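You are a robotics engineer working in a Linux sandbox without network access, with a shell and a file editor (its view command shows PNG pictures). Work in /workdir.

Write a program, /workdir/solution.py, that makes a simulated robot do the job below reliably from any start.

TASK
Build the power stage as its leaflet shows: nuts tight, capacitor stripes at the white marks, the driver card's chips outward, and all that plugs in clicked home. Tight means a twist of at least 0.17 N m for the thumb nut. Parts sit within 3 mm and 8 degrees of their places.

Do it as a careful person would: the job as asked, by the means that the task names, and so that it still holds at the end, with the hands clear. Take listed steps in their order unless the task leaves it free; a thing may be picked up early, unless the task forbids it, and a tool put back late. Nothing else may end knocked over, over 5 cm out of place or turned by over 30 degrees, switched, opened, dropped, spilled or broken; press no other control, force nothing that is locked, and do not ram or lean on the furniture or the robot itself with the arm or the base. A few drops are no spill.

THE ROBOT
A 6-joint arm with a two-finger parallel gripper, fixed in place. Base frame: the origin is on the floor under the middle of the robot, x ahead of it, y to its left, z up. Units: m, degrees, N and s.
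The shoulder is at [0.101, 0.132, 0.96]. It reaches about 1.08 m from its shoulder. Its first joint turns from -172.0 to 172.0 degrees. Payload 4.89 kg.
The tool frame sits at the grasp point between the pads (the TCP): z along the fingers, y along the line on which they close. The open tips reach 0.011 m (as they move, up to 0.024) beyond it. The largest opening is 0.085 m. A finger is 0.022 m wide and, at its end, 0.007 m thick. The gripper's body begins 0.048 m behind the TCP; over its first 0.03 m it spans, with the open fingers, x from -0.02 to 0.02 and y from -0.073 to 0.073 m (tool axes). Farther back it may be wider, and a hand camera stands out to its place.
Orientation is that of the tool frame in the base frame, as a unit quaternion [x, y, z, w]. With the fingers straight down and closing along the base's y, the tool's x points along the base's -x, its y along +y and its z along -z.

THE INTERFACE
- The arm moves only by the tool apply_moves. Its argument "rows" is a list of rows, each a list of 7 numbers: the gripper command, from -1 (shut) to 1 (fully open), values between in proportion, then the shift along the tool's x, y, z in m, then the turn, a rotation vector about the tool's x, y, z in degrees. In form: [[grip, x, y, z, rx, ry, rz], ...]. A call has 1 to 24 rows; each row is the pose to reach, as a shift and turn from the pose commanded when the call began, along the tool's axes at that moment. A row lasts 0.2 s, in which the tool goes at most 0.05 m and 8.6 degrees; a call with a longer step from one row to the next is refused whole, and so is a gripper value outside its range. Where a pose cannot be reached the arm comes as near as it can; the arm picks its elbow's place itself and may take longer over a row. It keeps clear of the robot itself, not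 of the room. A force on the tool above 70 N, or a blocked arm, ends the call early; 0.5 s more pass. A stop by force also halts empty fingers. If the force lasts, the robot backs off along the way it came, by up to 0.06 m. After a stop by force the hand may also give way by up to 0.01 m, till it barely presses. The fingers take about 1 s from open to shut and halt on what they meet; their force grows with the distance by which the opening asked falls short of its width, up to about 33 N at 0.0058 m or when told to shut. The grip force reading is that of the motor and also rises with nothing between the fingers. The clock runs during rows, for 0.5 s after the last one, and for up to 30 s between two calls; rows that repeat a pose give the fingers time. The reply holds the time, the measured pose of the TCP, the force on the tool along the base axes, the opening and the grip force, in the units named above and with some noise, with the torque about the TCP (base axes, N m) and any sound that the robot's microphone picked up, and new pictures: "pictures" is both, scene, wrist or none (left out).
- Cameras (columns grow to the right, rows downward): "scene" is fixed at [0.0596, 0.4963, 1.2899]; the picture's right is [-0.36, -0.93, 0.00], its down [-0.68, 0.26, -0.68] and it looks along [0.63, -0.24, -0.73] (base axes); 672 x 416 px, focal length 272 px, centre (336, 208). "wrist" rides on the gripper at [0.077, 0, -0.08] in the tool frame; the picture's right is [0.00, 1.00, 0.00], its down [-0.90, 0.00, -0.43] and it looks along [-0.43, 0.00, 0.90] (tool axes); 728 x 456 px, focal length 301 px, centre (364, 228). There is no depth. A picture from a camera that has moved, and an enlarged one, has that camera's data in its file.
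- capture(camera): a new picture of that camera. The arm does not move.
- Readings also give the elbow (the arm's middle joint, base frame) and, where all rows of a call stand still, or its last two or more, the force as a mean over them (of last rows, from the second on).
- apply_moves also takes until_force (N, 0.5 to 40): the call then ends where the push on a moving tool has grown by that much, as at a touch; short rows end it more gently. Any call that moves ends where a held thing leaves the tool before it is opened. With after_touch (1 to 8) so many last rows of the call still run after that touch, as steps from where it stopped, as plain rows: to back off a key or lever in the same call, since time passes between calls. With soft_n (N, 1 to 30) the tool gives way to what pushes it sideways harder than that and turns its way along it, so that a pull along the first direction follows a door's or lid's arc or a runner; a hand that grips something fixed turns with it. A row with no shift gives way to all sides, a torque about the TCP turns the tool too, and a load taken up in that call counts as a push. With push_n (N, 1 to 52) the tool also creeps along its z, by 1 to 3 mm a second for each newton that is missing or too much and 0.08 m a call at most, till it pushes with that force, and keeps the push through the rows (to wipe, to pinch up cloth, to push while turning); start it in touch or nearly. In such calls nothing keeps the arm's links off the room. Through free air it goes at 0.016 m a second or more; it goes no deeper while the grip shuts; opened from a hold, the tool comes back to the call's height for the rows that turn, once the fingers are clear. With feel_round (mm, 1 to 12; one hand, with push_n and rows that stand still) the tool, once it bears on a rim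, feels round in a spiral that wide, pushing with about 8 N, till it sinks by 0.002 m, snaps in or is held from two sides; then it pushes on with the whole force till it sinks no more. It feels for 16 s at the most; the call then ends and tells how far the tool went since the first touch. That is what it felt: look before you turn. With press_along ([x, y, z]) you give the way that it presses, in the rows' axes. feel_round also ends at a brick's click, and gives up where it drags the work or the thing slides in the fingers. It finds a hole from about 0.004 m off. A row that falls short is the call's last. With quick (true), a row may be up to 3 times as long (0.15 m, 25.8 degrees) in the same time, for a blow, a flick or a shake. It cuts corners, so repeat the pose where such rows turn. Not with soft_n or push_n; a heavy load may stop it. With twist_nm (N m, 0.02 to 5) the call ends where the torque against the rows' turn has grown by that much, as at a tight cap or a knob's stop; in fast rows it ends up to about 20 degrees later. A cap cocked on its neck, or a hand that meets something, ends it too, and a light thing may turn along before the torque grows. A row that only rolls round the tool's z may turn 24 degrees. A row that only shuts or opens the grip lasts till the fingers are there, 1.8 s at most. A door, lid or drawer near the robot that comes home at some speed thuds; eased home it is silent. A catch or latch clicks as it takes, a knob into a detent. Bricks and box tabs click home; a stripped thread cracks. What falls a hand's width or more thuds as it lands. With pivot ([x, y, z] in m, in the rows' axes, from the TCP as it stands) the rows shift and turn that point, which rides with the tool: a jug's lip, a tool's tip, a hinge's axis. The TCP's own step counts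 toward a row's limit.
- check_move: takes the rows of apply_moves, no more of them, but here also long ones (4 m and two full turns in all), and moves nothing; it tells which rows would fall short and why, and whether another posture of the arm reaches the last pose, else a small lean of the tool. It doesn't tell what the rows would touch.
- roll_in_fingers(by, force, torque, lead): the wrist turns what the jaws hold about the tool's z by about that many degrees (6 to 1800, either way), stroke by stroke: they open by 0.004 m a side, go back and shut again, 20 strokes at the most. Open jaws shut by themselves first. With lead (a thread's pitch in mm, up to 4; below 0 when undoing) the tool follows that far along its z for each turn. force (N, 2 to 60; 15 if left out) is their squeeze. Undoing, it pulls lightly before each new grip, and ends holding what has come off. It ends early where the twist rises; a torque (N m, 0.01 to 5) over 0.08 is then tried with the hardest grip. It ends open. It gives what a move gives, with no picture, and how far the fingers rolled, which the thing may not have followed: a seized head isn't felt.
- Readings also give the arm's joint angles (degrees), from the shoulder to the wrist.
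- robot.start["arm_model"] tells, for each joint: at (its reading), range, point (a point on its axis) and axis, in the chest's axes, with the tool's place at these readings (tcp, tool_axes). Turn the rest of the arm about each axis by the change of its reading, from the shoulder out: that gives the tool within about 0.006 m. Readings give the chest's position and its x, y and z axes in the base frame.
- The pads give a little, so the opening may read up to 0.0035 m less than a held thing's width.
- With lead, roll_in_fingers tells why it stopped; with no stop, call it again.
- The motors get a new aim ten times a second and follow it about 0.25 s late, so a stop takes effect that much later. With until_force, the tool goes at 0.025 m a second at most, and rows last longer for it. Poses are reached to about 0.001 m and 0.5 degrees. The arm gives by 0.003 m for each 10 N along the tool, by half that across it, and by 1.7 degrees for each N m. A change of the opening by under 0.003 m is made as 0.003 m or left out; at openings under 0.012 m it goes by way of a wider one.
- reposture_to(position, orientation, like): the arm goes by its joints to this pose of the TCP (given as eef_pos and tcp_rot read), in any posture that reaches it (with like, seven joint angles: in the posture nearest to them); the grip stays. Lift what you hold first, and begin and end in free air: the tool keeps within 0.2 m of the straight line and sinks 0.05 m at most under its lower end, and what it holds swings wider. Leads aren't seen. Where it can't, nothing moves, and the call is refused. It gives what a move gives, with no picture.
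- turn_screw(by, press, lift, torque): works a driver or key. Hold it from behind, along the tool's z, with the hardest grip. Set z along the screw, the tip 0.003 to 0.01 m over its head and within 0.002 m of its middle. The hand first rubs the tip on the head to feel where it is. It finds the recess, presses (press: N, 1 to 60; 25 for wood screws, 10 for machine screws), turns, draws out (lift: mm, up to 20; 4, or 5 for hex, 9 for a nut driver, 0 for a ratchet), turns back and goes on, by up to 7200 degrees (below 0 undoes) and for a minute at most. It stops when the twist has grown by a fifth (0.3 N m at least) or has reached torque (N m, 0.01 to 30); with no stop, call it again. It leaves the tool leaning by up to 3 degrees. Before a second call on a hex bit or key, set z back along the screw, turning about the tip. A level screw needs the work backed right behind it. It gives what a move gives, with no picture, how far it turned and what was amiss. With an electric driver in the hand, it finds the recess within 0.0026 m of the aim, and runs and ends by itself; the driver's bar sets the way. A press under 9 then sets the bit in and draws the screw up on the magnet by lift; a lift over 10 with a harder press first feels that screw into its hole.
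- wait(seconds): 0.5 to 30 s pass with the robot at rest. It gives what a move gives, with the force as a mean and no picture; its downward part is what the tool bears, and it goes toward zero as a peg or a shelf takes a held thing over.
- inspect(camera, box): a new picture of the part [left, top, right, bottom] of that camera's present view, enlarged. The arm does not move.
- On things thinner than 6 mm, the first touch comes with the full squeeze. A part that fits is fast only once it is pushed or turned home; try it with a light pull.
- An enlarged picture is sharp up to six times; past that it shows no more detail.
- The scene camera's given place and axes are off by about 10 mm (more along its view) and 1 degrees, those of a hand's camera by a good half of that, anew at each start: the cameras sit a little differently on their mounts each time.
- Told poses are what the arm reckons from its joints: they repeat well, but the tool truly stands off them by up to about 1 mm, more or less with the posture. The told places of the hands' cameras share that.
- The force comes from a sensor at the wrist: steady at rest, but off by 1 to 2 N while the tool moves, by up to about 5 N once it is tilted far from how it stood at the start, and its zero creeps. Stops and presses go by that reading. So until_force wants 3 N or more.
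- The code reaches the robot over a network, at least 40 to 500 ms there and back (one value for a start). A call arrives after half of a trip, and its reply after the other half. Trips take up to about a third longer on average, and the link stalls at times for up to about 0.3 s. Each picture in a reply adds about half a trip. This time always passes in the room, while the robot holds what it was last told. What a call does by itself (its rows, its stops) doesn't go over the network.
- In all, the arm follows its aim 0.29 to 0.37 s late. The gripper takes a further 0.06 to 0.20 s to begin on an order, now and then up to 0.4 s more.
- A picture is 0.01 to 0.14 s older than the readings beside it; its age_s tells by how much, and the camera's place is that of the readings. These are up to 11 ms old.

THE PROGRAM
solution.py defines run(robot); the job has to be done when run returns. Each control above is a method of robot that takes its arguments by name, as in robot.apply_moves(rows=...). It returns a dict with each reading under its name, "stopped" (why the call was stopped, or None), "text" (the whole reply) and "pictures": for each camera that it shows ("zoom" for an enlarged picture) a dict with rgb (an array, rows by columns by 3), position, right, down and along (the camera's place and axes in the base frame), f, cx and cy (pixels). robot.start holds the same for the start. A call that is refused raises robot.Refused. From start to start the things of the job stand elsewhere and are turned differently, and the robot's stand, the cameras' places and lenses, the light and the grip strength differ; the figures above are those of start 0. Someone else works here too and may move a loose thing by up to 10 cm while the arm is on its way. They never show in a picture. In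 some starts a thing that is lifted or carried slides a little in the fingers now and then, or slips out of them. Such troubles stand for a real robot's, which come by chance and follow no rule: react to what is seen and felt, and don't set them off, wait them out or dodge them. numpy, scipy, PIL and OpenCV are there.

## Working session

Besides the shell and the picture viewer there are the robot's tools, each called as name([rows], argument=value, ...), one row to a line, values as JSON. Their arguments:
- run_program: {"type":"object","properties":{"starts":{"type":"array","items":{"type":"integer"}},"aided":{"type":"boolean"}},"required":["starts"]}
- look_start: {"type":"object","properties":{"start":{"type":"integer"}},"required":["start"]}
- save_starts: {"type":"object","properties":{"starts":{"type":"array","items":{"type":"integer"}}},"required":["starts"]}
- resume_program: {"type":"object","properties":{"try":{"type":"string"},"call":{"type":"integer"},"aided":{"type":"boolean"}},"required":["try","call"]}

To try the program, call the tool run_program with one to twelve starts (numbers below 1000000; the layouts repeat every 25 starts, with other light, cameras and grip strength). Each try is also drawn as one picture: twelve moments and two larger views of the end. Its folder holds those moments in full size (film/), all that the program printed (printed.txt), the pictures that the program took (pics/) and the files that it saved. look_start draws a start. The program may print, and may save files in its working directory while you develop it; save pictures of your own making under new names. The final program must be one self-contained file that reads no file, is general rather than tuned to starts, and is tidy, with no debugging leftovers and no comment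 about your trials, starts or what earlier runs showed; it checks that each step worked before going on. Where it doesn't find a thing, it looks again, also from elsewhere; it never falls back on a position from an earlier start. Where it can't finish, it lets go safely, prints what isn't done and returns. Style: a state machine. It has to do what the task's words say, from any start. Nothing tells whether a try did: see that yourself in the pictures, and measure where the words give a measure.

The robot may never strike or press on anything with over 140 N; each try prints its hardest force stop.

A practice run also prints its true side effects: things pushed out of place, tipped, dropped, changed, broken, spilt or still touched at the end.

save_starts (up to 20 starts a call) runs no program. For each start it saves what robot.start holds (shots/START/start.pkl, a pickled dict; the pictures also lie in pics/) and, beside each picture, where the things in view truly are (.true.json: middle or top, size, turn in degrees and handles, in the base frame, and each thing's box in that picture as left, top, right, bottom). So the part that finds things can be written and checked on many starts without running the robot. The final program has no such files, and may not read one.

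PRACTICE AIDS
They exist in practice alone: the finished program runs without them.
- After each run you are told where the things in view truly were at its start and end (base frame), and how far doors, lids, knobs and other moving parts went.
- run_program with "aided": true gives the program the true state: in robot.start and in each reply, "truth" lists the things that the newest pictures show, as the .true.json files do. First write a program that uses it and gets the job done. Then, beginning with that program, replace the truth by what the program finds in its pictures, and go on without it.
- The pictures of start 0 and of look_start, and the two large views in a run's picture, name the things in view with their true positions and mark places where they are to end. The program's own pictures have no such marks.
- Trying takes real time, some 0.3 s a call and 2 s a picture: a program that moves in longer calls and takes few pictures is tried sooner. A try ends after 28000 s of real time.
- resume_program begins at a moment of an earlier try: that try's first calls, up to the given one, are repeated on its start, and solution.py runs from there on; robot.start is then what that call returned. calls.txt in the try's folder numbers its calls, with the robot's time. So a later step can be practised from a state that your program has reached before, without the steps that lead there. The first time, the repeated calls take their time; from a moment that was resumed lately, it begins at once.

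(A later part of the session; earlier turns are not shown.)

View /workdir/pics/m.png

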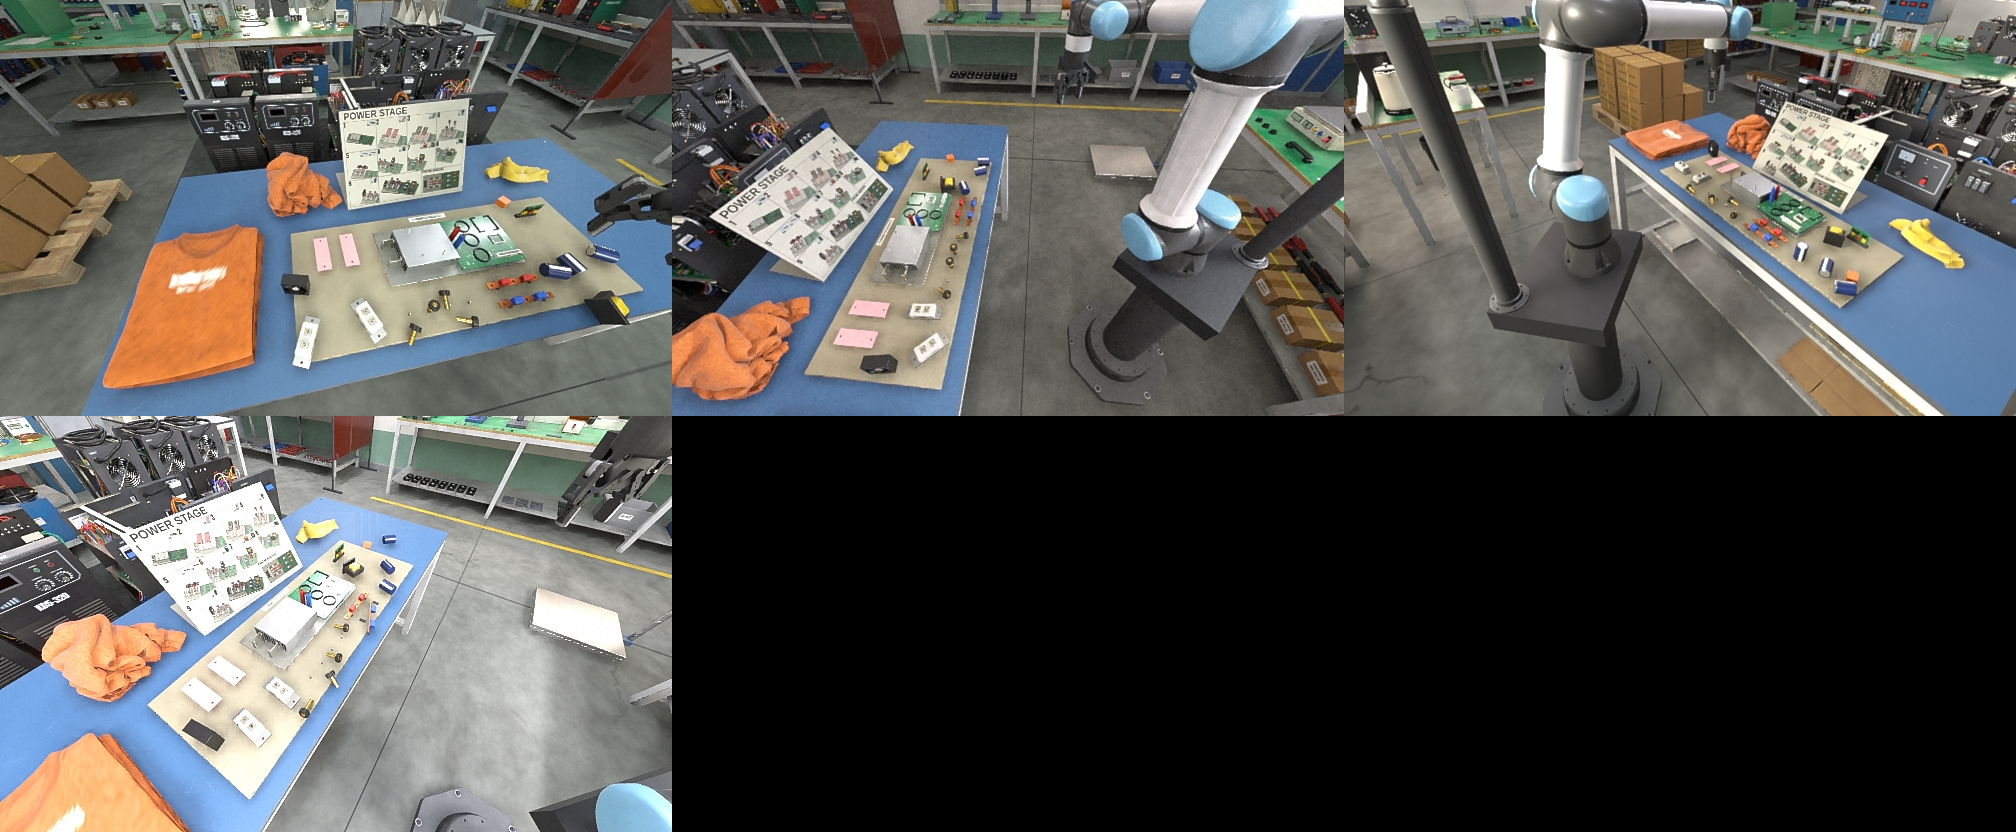

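```bash
cd /workdir; ls -la . src dev runs; wc -l src/*.py; cat src/a_geom.py src/b_shapes.py
```

```text
.:
total 84
drwxr-xr-x  8 agent agent  4096 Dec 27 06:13 .
drwxr-xr-x 22 root  root   4096 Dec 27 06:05 ..
drwxr-xr-x  2 agent agent  4096 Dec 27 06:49 dev
drwxr-xr-x  2 agent agent  4096 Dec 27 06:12 pics
drwxr-xr-x 33 agent agent  4096 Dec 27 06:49 runs
drwxr-xr-x 22 agent agent  4096 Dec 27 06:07 shots
-rw-r--r--  1 agent agent 51534 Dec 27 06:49 solution.py
drwxr-xr-x  2 agent agent  4096 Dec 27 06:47 src
drwxr-xr-x  3 agent agent  4096 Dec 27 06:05 start0

dev:
total 62584
drwxr-xr-x 2 agent agent     4096 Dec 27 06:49 .
drwxr-xr-x 8 agent agent     4096 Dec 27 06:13 ..
-rw-r--r-- 1 agent agent     2442 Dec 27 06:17 ba.py
-rw-r--r-- 1 agent agent     4418 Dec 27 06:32 cal8.pkl
-rw-r--r-- 1 agent agent  7653075 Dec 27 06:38 col.pkl
-rw-r--r-- 1 agent agent      941 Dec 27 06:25 e1.py
-rw-r--r-- 1 agent agent     1470 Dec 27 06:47 e2.py
-rw-r--r-- 1 agent agent     1088 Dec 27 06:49 e3.py
-rw-r--r-- 1 agent agent     3036 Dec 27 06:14 exlib.py
-rw-r--r-- 1 agent agent     3640 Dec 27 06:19 fit0.py
-rw-r--r-- 1 agent agent     1690 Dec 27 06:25 fitparts.py
-rw-r--r-- 1 agent agent 56355345 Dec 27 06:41 fits.pkl
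-rw-r--r-- 1 agent agent     2178 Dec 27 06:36 lib.py
-rw-r--r-- 1 agent agent      707 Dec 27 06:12 mont.py
-rw-r--r-- 1 agent agent     1185 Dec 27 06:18 ortho.py
-rw-r--r-- 1 agent agent      747 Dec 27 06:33 t_cal.py
-rw-r--r-- 1 agent agent     1403 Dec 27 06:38 t_col.py
-rw-r--r-- 1 agent agent     2170 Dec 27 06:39 t_col2.py
-rw-r--r-- 1 agent agent     1449 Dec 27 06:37 t_find.py

runs:
total 132
drwxr-xr-x 33 agent agent 4096 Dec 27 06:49 .
drwxr-xr-x  8 agent agent 4096 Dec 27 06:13 ..
drwxr-xr-x  3 agent agent 4096 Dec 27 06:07 002_start1
drwxr-xr-x  4 agent agent 4096 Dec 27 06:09 003_start0
drwxr-xr-x  4 agent agent 4096 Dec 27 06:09 004_start0
drwxr-xr-x  4 agent agent 4096 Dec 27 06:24 005_start1
drwxr-xr-x  4 agent agent 4096 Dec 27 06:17 006_start6
drwxr-xr-x  4 agent agent 4096 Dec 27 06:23 007_start12
drwxr-xr-x  4 agent agent 4096 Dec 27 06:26 008_start0
drwxr-xr-x  4 agent agent 4096 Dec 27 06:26 008_start13
drwxr-xr-x  4 agent agent 4096 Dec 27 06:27 008_start15
drwxr-xr-x  4 agent agent 4096 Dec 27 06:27 008_start16
drwxr-xr-x  4 agent agent 4096 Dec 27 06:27 008_start17
drwxr-xr-x  4 agent agent 4096 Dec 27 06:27 008_start2
drwxr-xr-x  4 agent agent 4096 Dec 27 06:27 008_start3
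drwxr-xr-x  4 agent agent 4096 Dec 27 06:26 008_start4
drwxr-xr-x  4 agent agent 4096 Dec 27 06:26 008_start5
drwxr-xr-x  4 agent agent 4096 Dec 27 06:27 008_start7
drwxr-xr-x  4 agent agent 4096 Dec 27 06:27 008_start8
drwxr-xr-x  4 agent agent 4096 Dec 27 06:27 008_start9
drwxr-xr-x  4 agent agent 4096 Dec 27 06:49 009_start1
drwxr-xr-x  4 agent agent 4096 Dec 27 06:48 009_start10
drwxr-xr-x  4 agent agent 4096 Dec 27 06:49 009_start11
drwxr-xr-x  4 agent agent 4096 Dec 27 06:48 009_start14
drwxr-xr-x  4 agent agent 4096 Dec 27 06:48 009_start17
drwxr-xr-x  4 agent agent 4096 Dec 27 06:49 009_start18
drwxr-xr-x  4 agent agent 4096 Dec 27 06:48 009_start19
drwxr-xr-x  4 agent agent 4096 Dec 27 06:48 009_start2
drwxr-xr-x  4 agent agent 4096 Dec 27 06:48 009_start4
drwxr-xr-x  4 agent agent 4096 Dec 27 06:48 009_start6
drwxr-xr-x  4 agent agent 4096 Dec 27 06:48 009_start8
drwxr-xr-x  4 agent agent 4096 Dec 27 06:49 009_start9
drwxr-xr-x  4 agent agent 4096 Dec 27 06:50 010_start6

src:
total 72
drwxr-xr-x 2 agent agent 4096 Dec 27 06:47 .
drwxr-xr-x 8 agent agent 4096 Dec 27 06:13 ..
-rw-r--r-- 1 agent agent 4855 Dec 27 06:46 a_geom.py
-rw-r--r-- 1 agent agent 7849 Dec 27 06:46 b_shapes.py
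-rw-r--r-- 1 agent agent 6401 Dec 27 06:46 c_models.py
-rw-r--r-- 1 agent agent 8773 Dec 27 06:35 d_vision.py
-rw-r--r-- 1 agent agent 9713 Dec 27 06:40 e_find.py
-rw-r--r-- 1 agent agent 3586 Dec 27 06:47 f_hand.py
-rw-r--r-- 1 agent agent 7049 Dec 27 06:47 g_arm.py
-rw-r--r-- 1 agent agent 2220 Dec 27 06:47 h_eyes.py
  130 src/a_geom.py
  163 src/b_shapes.py
  125 src/c_models.py
  168 src/d_vision.py
  173 src/e_find.py
   77 src/f_hand.py
  156 src/g_arm.py
   46 src/h_eyes.py
 1038 total
from dataclasses import dataclass
from functools import cached_property, lru_cache

import numpy as np
import cv2
from scipy import ndimage, optimize
from scipy.spatial import ConvexHull, cKDTree
from scipy.spatial.transform import Rotation

# Lengths are in mm and angles in degrees throughout; the robot's metres are converted at the interface.
X, Y, Z = np.eye(3)


# ---------------------------------------------------------------- poses

def unit(v):
    v = np.asarray(v, float)
    return v / np.maximum(np.linalg.norm(v, axis=-1, keepdims=True), 1e-12)


def rot(axis, degrees):
    return Rotation.from_rotvec(unit(axis) * degrees, degrees=True).as_matrix()


def rotvec(R):
    return Rotation.from_matrix(R).as_rotvec(degrees=True)


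def pose(p=(0, 0, 0), R=np.eye(3)):
    T = np.eye(4)
    T[:3, :3], T[:3, 3] = R, p
    return T


def twist(x):
    """The pose for a shift x[:3] and a rotation vector x[3:]."""
    return pose(x[:3], Rotation.from_rotvec(x[3:], degrees=True).as_matrix())


def inv(T):
    return pose(-T[:3, :3].T @ T[:3, 3], T[:3, :3].T)


def apply(T, points):
    return np.asarray(points, float) @ T[:3, :3].T + T[:3, 3]


def shifted(T, by):
    return pose(T[:3, 3] + by, T[:3, :3])


def frame(y, z):
    """The rotation with this z axis and its y axis as near as may be to y."""
    z = unit(z)
    x = unit(np.cross(y, z))
    return np.column_stack([x, np.cross(z, x), z])


def angle(a, b):
    return float(np.degrees(np.arccos(np.clip(unit(a) @ unit(b), -1, 1))))


def gap(A, B):
    """Distance and turn between two poses."""
    return np.linalg.norm(A[:3, 3] - B[:3, 3]), np.linalg.norm(rotvec(A[:3, :3].T @ B[:3, :3]))


def heading(v):
    return float(np.degrees(np.arctan2(v[1], v[0])))


def wrap(a):
    return (a + 180) % 360 - 180


def blend(A, B, share):
    turn = rotvec(A[:3, :3].T @ B[:3, :3])
    return pose(A[:3, 3] + share * (B[:3, 3] - A[:3, 3]), A[:3, :3] @ twist(np.r_[0, 0, 0, turn * share])[:3, :3])


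# ---------------------------------------------------------------- kinematics

class Kinematics:
    """Closed-form kinematics of the six-joint arm in its elbow-up, wrist-down posture (base frame)."""

    def __init__(self, start):
        model = start["arm_model"]
        points = np.array(model["point"]) * 1000
        side = np.array(model["axis"][1])
        flat = lambda v: np.linalg.norm(v - (v @ side) * side)
        self.origin = points[0] + np.array(start["chest position"]) * 1000
        self.upper, self.fore = flat(points[3] - points[1]), flat(points[4] - points[3])
        self.offset = (points[6] - points[0]) @ side
        self.link = np.linalg.norm(points[6] - points[5] - ((points[6] - points[5]) @ model["axis"][6]) * np.array(model["axis"][6]))
        self.hand = (np.array(model["tcp"]) * 1000 - points[5]) @ model["axis"][6]
        self.limits = np.delete(np.array(model["range"]), 2, axis=0)

    def orientation(self, q):
        return rot(Z, q[0]) @ rot(Y, q[1] + q[2] - q[3]) @ rot(X, 90 - q[4]) @ rot(Y, 180) @ rot(Z, q[5])

    def forward(self, q):
        R, plane = self.orientation(q), rot(Z, q[0])
        lean = [rot(Y, a) for a in (q[1], q[1] + q[2], q[1] + q[2] - q[3])]
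        wrist = self.upper * lean[0][:, 2] + self.fore * lean[1][:, 2] + self.link * lean[2][:, 0] + self.offset * Y
        return pose(self.origin + plane @ wrist + self.hand * R[:, 2], R)

    def solve(self, T):
        """Joint angles and the places of shoulder, elbow and wrist joints, or None out of reach."""
        tool = T[:3, 2]
        wrist = T[:3, 3] - self.hand * tool - self.origin
        radius = np.hypot(wrist[0], wrist[1])
        if radius < self.offset + 100:
            return None
        pan = np.arctan2(wrist[1], wrist[0]) - np.arcsin(self.offset / radius)
        out, side = np.array([np.cos(pan), np.sin(pan), 0]), np.array([-np.sin(pan), np.cos(pan), 0])
        link = unit((tool @ out) * Z - tool[2] * out)
        bend = wrist - self.link * link
        r, h = bend @ out, bend[2]
        cosine = (r * r + h * h - self.upper ** 2 - self.fore ** 2) / (2 * self.upper * self.fore)
        if abs(cosine) >= 1:
            return None
        elbow = np.arccos(cosine)
        lift = np.arctan2(r, h) - np.arctan2(self.fore * np.sin(elbow), self.upper + self.fore * cosine)
        pitch = np.arctan2(-link[2], link @ out)
        across = np.array([link[1] * tool[2] - link[2] * tool[1], link[2] * tool[0] - link[0] * tool[2],
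                           link[0] * tool[1] - link[1] * tool[0]])
        roll = np.arctan2(T[:3, 0] @ across, -(T[:3, 0] @ link))
        q = np.degrees([pan, lift, elbow, lift + elbow - pitch, np.arccos(np.clip(tool @ side, -1, 1)), roll])
        knee = self.upper * (np.sin(lift) * out + np.cos(lift) * Z)
        return q, self.origin + np.array([knee, bend - self.offset * side, bend, wrist])


# ---------------------------------------------------------------- shapes

def sphere_points(count):
    k = np.arange(count) + 0.5
    z, turn = 1 - 2 * k / count, np.pi * (1 + 5 ** 0.5) * k
    return np.column_stack([np.sqrt(1 - z * z) * np.cos(turn), np.sqrt(1 - z * z) * np.sin(turn), z])


DIRECTIONS = sphere_points(200)

# Each colour as it looks beside the kitting board: red, green, blue, the spread of its shading, and its sheen.
COLOURS = {"other": (128, 128, 128, 0.5, 0), "board": (144, 137, 114, 0.19, 3), "table": (69, 97, 130, 0.19, 11),
           "metal": (138, 138, 134, 0.33, 25), "green": (25, 92, 53, 0.31, 34), "red": (140, 39, 31, 0.33, 15),
           "blue": (43, 85, 175, 0.27, 16), "brass": (144, 117, 49, 0.37, 20), "white": (228, 228, 218, 0.28, 7),
           "black": (40, 40, 39, 0.4, 22), "pink": (228, 164, 167, 0.13, 7), "copper": (145, 78, 36, 0.36, 16),
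           "navy": (35, 47, 92, 0.28, 30), "orange": (208, 101, 24, 0.21, 19), "yellow": (226, 190, 20, 0.31, 21)}
COLOUR_INDEX = {name: i for i, name in enumerate(COLOURS)}


class Solid:
    """A convex piece of one colour. A piece that is not drawn only hides and obstructs."""

    def __init__(self, points, colour, drawn=True):
        self.points, self.colour, self.drawn = np.array(points, float), colour, drawn
        self.hull = ConvexHull(self.points)
        self.planes = np.unique(self.hull.equations.round(4) + 0.0, axis=0)

    def moved(self, T):
        return Solid(apply(T, self.points), self.colour, self.drawn)

    def edges(self, step):
        """Rows of point, tangent and the two face normals along the edges."""
        rows, normals = [], self.hull.equations[:, :3]
        for i, (corners, beside) in enumerate(zip(self.hull.simplices, self.hull.neighbors)):
            for k, j in enumerate(beside):
                if j > i and normals[i] @ normals[j] < 0.999:
                    a, b = self.points[np.delete(corners, k)]
                    count = max(1, round(np.linalg.norm(b - a) / step))
                    rows += [np.r_[a + (b - a) * (n + 0.5) / count, unit(b - a), normals[i], normals[j]] for n in range(count)]
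        return rows

    def surface(self, area, rng):
        """Rows of point and normal, one for so much area."""
        a, b, c = self.points[self.hull.simplices].transpose(1, 0, 2)
        total = np.cumsum(np.linalg.norm(np.cross(b - a, c - a), axis=1) / 2)
        face = np.searchsorted(total, np.arange(area / 2, total[-1], area))
        s, t = np.sqrt(rng.random((len(face), 1))), (np.arange(len(face))[:, None] * 0.618034) % 1
        return np.hstack([a[face] * (1 - s) + s * (b[face] * (1 - t) + c[face] * t), self.hull.equations[face, :3]])


def box(xs, ys, zs, colour, bevel=0.0, drawn=True):
    low, high = np.array([sorted(r) if np.ndim(r) else (-r, r) for r in (xs, ys, zs)], float).T
    signs = np.array([(i, j, k) for i in (-1, 1) for j in (-1, 1) for k in (-1, 1)])
    cuts = bevel * (1 - np.eye(3)) if bevel else np.zeros((1, 3))
    return Solid(np.vstack([(low + high) / 2 + signs * ((high - low) / 2 - cut) for cut in cuts]), colour, drawn)


def lathe(profile, colour, at=(0, 0), sides=24, drawn=True):
    """A piece turned about z from (radius, z) pairs."""
    turn = np.arange(sides) * 2 * np.pi / sides
    return Solid([(at[0] + r * np.cos(a), at[1] + r * np.sin(a), z) for r, z in profile for a in turn], colour, drawn)


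def circle(centre, radius, count=20):
    """Edge rows of a hole's or rim's outline in a face that looks up."""
    turn = (np.arange(count) + 0.5) * 2 * np.pi / count
    return [np.r_[np.array(centre) + radius * np.array([c, s, 0]), -s, c, 0, Z, Z] for c, s in zip(np.cos(turn), np.sin(turn))]


class Shape:
    """A rigid thing made of solids, with samples of its edges and of its surface."""

    def __init__(self, solids, lines=(), step=2.0):
        self.solids, self.step = solids, step
        self.planes = np.vstack([s.planes for s in solids])
        self.first = np.cumsum([0] + [len(s.planes) for s in solids[:-1]])
        corners = np.vstack([s.points for s in solids])
        self.corners = corners[ConvexHull(corners).vertices]
        self.middle = (corners.min(0) + corners.max(0)) / 2
        self.radius = np.linalg.norm(corners - self.middle, axis=1).max()
        half = np.ptp(corners, axis=0) / 2
        self.levers = np.sqrt((half ** 2).sum() - half ** 2)
        self.lines = list(lines)

    def distance(self, points):
        """How far outside the points lie (a lower bound near corners); below 0 inside."""
        return np.maximum.reduceat(points @ self.planes[:, :3].T + self.planes[:, 3], self.first, axis=1).min(1)

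    def hides(self, points, eye):
        """Whether the shape lies between each point and the eye."""
        near = points @ self.planes[:, :3].T + self.planes[:, 3]
        rise = (self.planes[:, :3] @ eye + self.planes[:, 3]) - near
        share = -near / np.where(np.abs(rise) < 1e-9, 1e-9, rise)
        enter = np.maximum.reduceat(np.where(rise < 0, share, 0), self.first, axis=1)
        leave = np.minimum.reduceat(np.where(rise >= 0, share, 1), self.first, axis=1)
        return (np.maximum(enter, 0) + 0.002 < np.minimum(leave, 1)).any(1)

    @cached_property
    def edges(self):
        """Edge rows, and the solid that each belongs to (-1 for lines on a face)."""
        groups = [s.edges(self.step) if s.drawn else [] for s in self.solids]
        owner = np.array([i for i, rows in enumerate(groups) for _ in rows] + [-1] * len(self.lines))
        rows = np.array(sum(groups, []) + self.lines)
        outside = self.distance(rows[:, :3] + 0.05 * (rows[:, 6:9] + rows[:, 9:])) > -0.1
        return rows[outside], owner[outside]

    @cached_property
    def skin(self):
        """Surface points, their normals and colours, and the area that each stands for."""
        rng = np.random.default_rng(0)
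        whole, parts = sum(s.hull.area for s in self.solids), []
        for s in self.solids:
            area = min(whole / 900, s.hull.area / 36)
            parts += [np.r_[row, COLOUR_INDEX[s.colour], area] for row in s.surface(area, rng)]
        rows = np.array(parts)
        rows = rng.permutation(rows[self.distance(rows[:, :3] + 0.06 * rows[:, 3:6]) > 0]).astype(np.float32)
        return rows[:, :3], rows[:, 3:6], rows[:, 6].astype(int), rows[:, 7]

    @cached_property
    def cloud(self):
        """Points that outline the shape as an obstacle."""
        points = np.vstack([self.edges[0][:, :3], self.skin[0], self.corners])
        return points[np.unique((points / 2.5).round(), axis=0, return_index=True)[1]]

    @cached_property
    def exposure(self):
        """The area that each surface point shows toward each of DIRECTIONS."""
        points, normals, _, area = self.skin
        lifted = points + 0.1 * normals
        return np.array([area * np.maximum(normals @ d, 0) * ~self.hides(lifted, self.middle + 200 * d)
                         for d in DIRECTIONS], np.float32)


class Body:
    """A shape at a pose."""

    def __init__(self, shape, T):
        self.shape, self.T = shape, T

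    @property
    def centre(self):
        return apply(self.T, self.shape.middle)

    @property
    def bottom(self):
        return apply(self.T, self.shape.corners)[:, 2].min()

    @property
    def top(self):
        return apply(self.T, self.shape.corners)[:, 2].max()

    def distance(self, points):
        return self.shape.distance(apply(inv(self.T), points))

    def hides(self, points, eye):
        rays = unit(points - eye)
        near = np.linalg.norm(np.cross(rays, self.centre - eye), axis=1) < self.shape.radius
        hidden, back = np.zeros(len(points), bool), inv(self.T)
        if near.any():
            hidden[near] = self.shape.hides(apply(back, points[near]), apply(back, eye))
        return hidden
```

```bash
cd /workdir; cat src/c_models.py src/d_vision.py
```

```text
# ---------------------------------------------------------------- the kit
# The station frame has its origin on the kitting board under the middle of the chassis,
# x along the chassis from the fan to the transformer, y toward the leaflet and z up.
# Each part's frame has its origin in the middle of its underside.

TABLE_TOP, TABLE_EDGE, SINK_TOP, PCB_TOP, STUD_TOP = -10.0, -250.0, 46.0, 18.0, 66.0
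PEGS = [(x, -150) for x in (-170, -120, -70, -20)]
STUDS = [(x, y) for x in (-105, -45) for y in (-40, 40)]
RINGS = [(73, y) for y in (48, 0, -48)]


def socket(at, inner, walls, top, colour):
    (x, y), (a, b), (c, d), zs = at, inner, walls, (PCB_TOP, top)
    return [box((x + s * a, x + s * (a + c)), (y - b - d, y + b + d), zs, colour, 0.6) for s in (-1, 1)] + \
           [box((x - a - 1, x + a + 1), (y + s * b, y + s * (b + d)), zs, colour, 0.6) for s in (-1, 1)]


def chassis_shape():
    solids = [box(190, 82, (0, 4), "metal"), box((-145, -5), 56, (4, SINK_TOP), "metal"),
              box((2.3, 186), 78, (16, PCB_TOP), "green")]
    solids += [lathe([(2.45, SINK_TOP), (2.45, STUD_TOP - 1.5), (1.5, STUD_TOP)], "metal", at, 12) for at in STUDS]
    for y, colour in ((12, "red"), (-12, "blue")):
        solids += [lathe([(7.6, PCB_TOP), (7.6, 74.2), (6.7, 75.2)], colour, (15, y), 6),
                   lathe([(2.4, 75), (2.4, 85), (1.2, 87)], "brass", (15, y), 12)]
    solids += [box((94.1, 101.7), (y - 7.5, y + 7.5), (PCB_TOP, PCB_TOP + 0.7), "white") for _, y in RINGS]
    solids += socket((143, -10), (14.4, 11.4), (3.4, 3.4), 26.3, "white")
    solids += socket((143, -58), (30.5, 1.4), (4.4, 4.4), 28.3, "white")
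    for s in (-1, 1):
        solids += [box((143 + s * 28.7, 143 + s * 31.5), (19.5, 72.5), (PCB_TOP, 25), "black", 0.6),
                   box((-181, -149), (s * 30.8, s * 33.7), (4, 38), "metal", 0.6)]
        for t in (-1, 1):
            solids += [box((143 + s * 14.3, 143 + s * 29), (46 + t * 23.7, 46 + t * 26.5), (PCB_TOP, 25), "black", 0.6),
                       box((-165 + t * 13.3, -165 + t * 16), (s * 23, s * 31), (4, 38), "metal", 0.6)]
    rims = [row for at in RINGS for radius in (18, 20.8) for row in circle((*at, 26), radius, 36)]
    return Shape(solids, rims, 3.0)


def bench_shape():
    solids = [box(430, (-200, 130), (TABLE_TOP, 0), "board"), box(750, (TABLE_EDGE, 450), (-40, TABLE_TOP), "table"),
              box((-60, 60), (104, 122), (0, 0.3), "other"), box((275, 345), (55, 68), (0, 10), "black")]
    solids += [lathe([(2.2, 0), (2.2, 12.5)], "metal", at, 8) for at in PEGS]
    solids += [box((x - 3.5, x + 3.5), (y - 9.5, y + 9.5), (0, 6), "black") for x in (70, 160) for y in (-125, -170)]
    return Shape(solids)


def plate_shape():
    return Shape([box(19, 50, (0, 2), "pink")], circle((0, 40, 2), 3.1) + circle((0, -40, 2), 3.1))


def module_shape():
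    solids = [box(17, 47, (0, 5), "metal"), box(16.5, 31, (5, 24), "white", 1.2)]
    for y in (-12, 12):
        solids += [box(8, (y - 6.8, y + 6.8), (24, 27.2), "metal", 0.7),
                   lathe([(2.35, 27), (2.35, 36.2), (1.2, 38.2)], "brass", (0, y), 12)]
    return Shape(solids, circle((0, 40, 5), 3.1) + circle((0, -40, 5), 3.1))


def nut_shape():
    return Shape([lathe([(5.4, 0), (5.4, 30)], "brass"), lathe([(5.05, 40.9), (5.05, 41.2)], "brass"),
                  lathe([(11.3, 30), (12.15, 30.8), (12.15, 40.2), (11.3, 41)], "black")], step=1.5)


def bar_shape(colour):
    return Shape([box(71, 7, (0, 3), "copper")] + [box((x - 12, x + 12), 7, (3, 20.2), colour, 2) for x in (-30, 30)],
                 sum((circle((x, 0, 3), 3.1) for x in (-60, 0, 60)), []))


def capacitor_shape():
    return Shape([lathe([(16.3, 0), (17.5, 1.2), (17.5, 48.8), (16.3, 50)], "navy"), lathe([(13.55, 49.9), (13.55, 50.2)], "metal"),
                  box((17, 17.7), 4.2, (1.7, 49.5), "white"), box((8.3, 17.3), 4.15, (50, 50.55), "white")])


def relay_shape():
    corners = [(i * (14 - c), j * (11 - c), z) for c, z in ((1.2, 0), (0, 1.2), (0, 30)) for i in (-1, 1) for j in (-1, 1)]
    return Shape([Solid(corners, "orange"), box(10.5, 7.2, (30, 30.35), "orange")], step=1.5)


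def transformer_shape():
    return Shape([box(28, 23, (0, 7), "black"), box(27.7, 10, (7, 55), "black", 1), box(18.3, 21, (16.7, 46.3), "yellow", 5)])


def card_shape():
    solids = [box(30, 1, (0, 52), "green")] + [box(xs, (-1, -4), (33, 45.5), "black", 0.7) for xs in ((-26, 0), (8, 24))]
    solids += [box((x - 6.1, x + 6.1), (-1, -4), (15.4, 28.2), colour, 0.8) for x, colour in ((-19, "yellow"), (0, "red"), (19, "yellow"))]
    return Shape(solids)


def fan_shape():
    faces = [pose((0, 0, 30), rot(Y, turn)) for turn in (90, -90)]
    hubs = [lathe([(7, 12.4), (7, 12.6)], "white").moved(T) for T in faces]
    rims = [np.r_[apply(T, row[:3]), (row[3:].reshape(3, 3) @ T[:3, :3].T).ravel()] for T in faces for row in circle((0, 0, 12.5), 27.2, 40)]
    return Shape([box(12.5, 30, (0, 60), "black"), *hubs], rims)


@dataclass
class Kind:
    shape: Shape
    mark: tuple             # colours by which it is spotted, and the width of that patch
    lookalikes: np.ndarray  # turns about its middle after which it looks much the same


def turns(*pairs):
    """All products of turns about the given axes by the given angles."""
    products = [np.eye(3)]
    for axis, angles in pairs:
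        products = [R @ rot(axis, a) for R in products for a in angles]
    return np.array(products)


HALVES, QUARTERS = (0, 180), (0, 90, 180, 270)
KINDS = {
    "plate": Kind(plate_shape(), (["pink"], 38), turns((Y, HALVES))),
    "module": Kind(module_shape(), (["white"], 35), turns((Y, QUARTERS))),
    "nut": Kind(nut_shape(), (["black", "brass"], 22), turns((X, HALVES))),
    "red bar": Kind(bar_shape("red"), (["red"], 18), turns((X, QUARTERS))),
    "blue bar": Kind(bar_shape("blue"), (["blue"], 18), turns((X, QUARTERS))),
    "capacitor": Kind(capacitor_shape(), (["navy"], 35), turns((X, HALVES), (Z, range(0, 360, 30)))),
    "relay": Kind(relay_shape(), (["orange"], 28), turns((Z, (0, 90)), (X, (0, 90)), (Y, (0, 90)))),
    "transformer": Kind(transformer_shape(), (["yellow"], 30), turns((Y, QUARTERS))),
    "card": Kind(card_shape(), (["green"], 25), turns((Y, QUARTERS), (Z, HALVES))),
    "fan": Kind(fan_shape(), (["black"], 40), turns((Y, (0, 90)))),
}
CHASSIS, BENCH = Body(chassis_shape(), np.eye(4)), Body(bench_shape(), np.eye(4))


# ---------------------------------------------------------------- pictures

class View:
    """A picture, with the pose T of its camera (x right, y down, z along) and the pose that the robot told."""

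    def __init__(self, picture):
        self.rgb, self.f = np.ascontiguousarray(picture["rgb"], np.uint8), picture["f"]
        self.principal = np.array([picture["cx"], picture["cy"]]) - 0.5
        self.size = np.array(self.rgb.shape[1::-1])
        axes = np.column_stack([picture[k] for k in ("right", "down", "along")])
        self.T = self.told = pose(np.array(picture["position"]) * 1000, Rotation.from_matrix(axes).as_matrix())
        self.hand, self.likelihood = [], None

    @property
    def eye(self):
        return self.T[:3, 3]

    def project(self, points):
        """Pixels and depths of points."""
        seen = (points - self.eye) @ self.T[:3, :3]
        depth = np.maximum(seen[..., 2], 1.0)
        return self.principal + self.f * seen[..., :2] / depth[..., None], depth

    def shows(self, pixels, margin=0):
        return ((pixels >= margin) & (pixels <= self.size - 1 - margin)).all(-1)

    def rays(self, pixels):
        """The step for each mm of depth behind the pixels."""
        return (pixels - self.principal) / self.f @ self.T[:3, :2].T + self.T[:3, 2]

    def on_level(self, pixels, z):
        rays = self.rays(pixels)
        return self.eye + rays * ((z - self.eye[2]) / np.minimum(rays[..., 2:], -1e-3))

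    @cached_property
    def features(self):
        """Brightness and two colour differences, on a log scale."""
        red, green, blue = cv2.split(np.log(cv2.GaussianBlur(self.rgb.astype(np.float32), (0, 0), 0.8) + 25))
        return cv2.merge([(red + green + blue) * 0.27, (red - green) * 1.2, (blue - green) * 1.2])

    def render(self, bodies):
        """Depth and colour index of the bodies and of the robot's hand, at half the picture's size."""
        columns, rows = self.size // 2
        u = ((2 * np.arange(columns) + 0.5 - self.principal[0]) / self.f).astype(np.float32)
        v = ((2 * np.arange(rows) + 0.5 - self.principal[1]) / self.f).astype(np.float32)
        nearness, colour = np.full((rows, columns), 1e-5, np.float32), np.full((rows, columns), COLOUR_INDEX["other"])
        for body in [*bodies, *self.hand]:
            T = inv(self.T) @ body.T
            for solid in body.shape.solids:
                points, window = apply(T, solid.points), np.s_[:, :]
                if points[:, 2].min() > 1:
                    pixels = (self.principal + self.f * points[:, :2] / points[:, 2:]) / 2
                    (left, top), (right, bottom) = np.clip([pixels.min(0), pixels.max(0) + 2], 0, (columns, rows)).astype(int)
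                    window = np.s_[top:bottom, left:right]
                planes = solid.planes @ inv(T)
                front = planes[:, 3] > 0
                if not nearness[window].size or not front.any():
                    continue
                a, b, c = (-planes[:, :3] / (planes[:, 3:] + 1e-9)).T.astype(np.float32)[:, :, None, None]
                cuts = a * u[window[1]] + (b * v[window[0], None] + c)
                entry = cuts[front].min(0)
                hit = (entry > cuts[~front].max(0)) & (entry > nearness[window])
                nearness[window][hit], colour[window][hit] = entry[hit], COLOUR_INDEX[solid.colour]
        return 1 / nearness, colour


def lookup(image, pixels):
    """Values of a half-size image at pixels of the whole picture."""
    column = np.clip((pixels[..., 0] + 0.5) * 0.5, 0, image.shape[1] - 1).astype(np.int32)
    row = np.clip((pixels[..., 1] + 0.5) * 0.5, 0, image.shape[0] - 1).astype(np.int32)
    return image[row, column]


# ---------------------------------------------------------------- fitting by edges

class Outline:
    """The edges of a body that a view should show, to be matched with those of its picture."""

    def __init__(self, view, body, depth=None):
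        self.view, self.body = view, body
        rows, owner = body.shape.edges
        toward = apply(inv(body.T), view.eye) - rows[:, :3]
        first, second = (toward * rows[:, 6:9]).sum(1) > 0, (toward * rows[:, 9:]).sum(1) > 0
        crease = ((rows[:, 6:9] * rows[:, 9:]).sum(1) < 0.5) | (owner < 0)
        rows = rows[(first != second) | (first & second & crease)]
        lifted = apply(body.T, rows[:, :3] + 0.03 * (rows[:, 6:9] + rows[:, 9:]))
        pixels, far = view.project(lifted)
        seen = view.shows(pixels, 4)
        if depth is not None:
            seen &= lookup(depth, pixels) > far - 4
        seen[seen] = ~body.hides(lifted[seen], view.eye)
        self.rows = rows[seen]

    def match(self, reach):
        """For each edge point: its place, the way across the edge, the offset found that way, and a weight."""
        view, T = self.view, self.body.T
        points = apply(T, self.rows[:, :3])
        if not len(points):
            return points, points, np.zeros(0), np.zeros(0)
        pixels, depth = view.project(points)
        along = unit(view.project(points + 0.1 * self.rows[:, 3:6] @ T[:3, :3].T)[0] - pixels)
        across, scale = along[:, ::-1] * (1, -1), depth / view.f
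        span = min(int(2.2 * reach / np.median(scale)), 60) + 3
        steps, profile = np.arange(-span, span + 1), 0
        for side in (-1.5, 0, 1.5):
            at = (pixels[:, None] + steps[:, None] * across[:, None] + side * along[:, None]).astype(np.float32)
            profile += cv2.remap(view.features, at, None, cv2.INTER_LINEAR, borderMode=cv2.BORDER_REPLICATE) / 3
        slope = np.linalg.norm(profile[:, 2:] - profile[:, :-2], axis=2)
        before, here, after = slope[:, :-2], slope[:, 1:-1], slope[:, 2:]
        merit = (here >= after) * (here > before) * np.sqrt(here) * np.exp(-0.5 * (steps[2:-2] * scale[:, None] / reach) ** 2)
        best = np.arange(len(points)), merit.argmax(1)
        bend = np.minimum(before[best] - 2 * here[best] + after[best], -1e-6)
        offset = steps[2:-2][best[1]] + np.clip(0.5 * (before[best] - after[best]) / bend, -0.5, 0.5)
        weight = np.clip((here[best] - 0.03) / 0.12, 0, 1) * (merit[best] > 0)
        way = np.column_stack([across, -((pixels - view.principal) * across).sum(1) / view.f]) @ view.T[:3, :3].T
        return points, way, offset * scale, weight


def jacobian(points, way, centre):
    """How far points move along their ways with a twist about the centre."""
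    return np.hstack([way, np.radians(np.cross(points - centre, way))])


def robust_step(A, offset, weight, reach, stiffness, slack=0):
    """The step that best takes up the offsets, against springs that are stretched by slack already."""
    x = np.zeros(A.shape[1])
    for _ in range(4):
        w = weight / (1 + ((offset - A @ x) / (0.5 * reach)) ** 2)
        x = np.linalg.solve(A.T @ (A * w[:, None]) + stiffness, A.T @ (w * offset) - stiffness @ (slack + 0 * x))
    return x


def fit_edges(body, views, depths=None, reaches=(2, 2, 1.5, 1, 1, 0.6, 0.6, 0.4), prior=None):
    """Moves the body onto its edges in the views; returns the share of the edges that were met.

    A prior is the expected pose with the stiffness that holds the body to it.
    """
    for k, reach in enumerate(reaches):
        if k % 3 == 0:
            outlines = [Outline(view, body, depth) for view, depth in zip(views, depths or [None] * len(views))]
        points, way, offset, weight = map(np.concatenate, zip(*(outline.match(reach) for outline in outlines)))
        if len(points) < 12:
            return 0.0
        centre, stiffness, slack = body.centre, np.diag([0.3] * 3 + [0.03] * 3), 0
        if prior:
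            expected, stiffness = prior
            slack = np.r_[centre - apply(expected, body.shape.middle), rotvec(body.T[:3, :3] @ expected[:3, :3].T)]
        step = robust_step(jacobian(points, way, centre), offset, weight, reach, stiffness, slack)
        body.T = pose(centre) @ twist(step) @ pose(-centre) @ body.T
    return float(np.mean(weight * (np.abs(offset) < max(0.45, reaches[-1]))))


def calibrate(views, station, mount):
    """The station's pose and the correction of the camera's mount, from views that each stand fitted to the chassis."""
    marks = np.array([(x, y, 30) for x in (-150, 180) for y in (-70, 70)])

    def unpack(x):
        return station @ twist(np.r_[x[:3], 0, 0, x[3]]), mount @ twist(x[4:])

    def misfit(x):
        place, correction = unpack(x)
        errors = [(apply(inv(view.told @ correction) @ place, marks) - apply(inv(view.T), marks)) * (1, 1, 0.4) for view in views]
        return np.r_[np.ravel(errors), 0.02 * x[4:]]

    result = optimize.least_squares(misfit, np.zeros(10), loss="soft_l1", f_scale=0.4)
    return *unpack(result.x), float(np.sqrt(np.mean(result.fun ** 2)))
```

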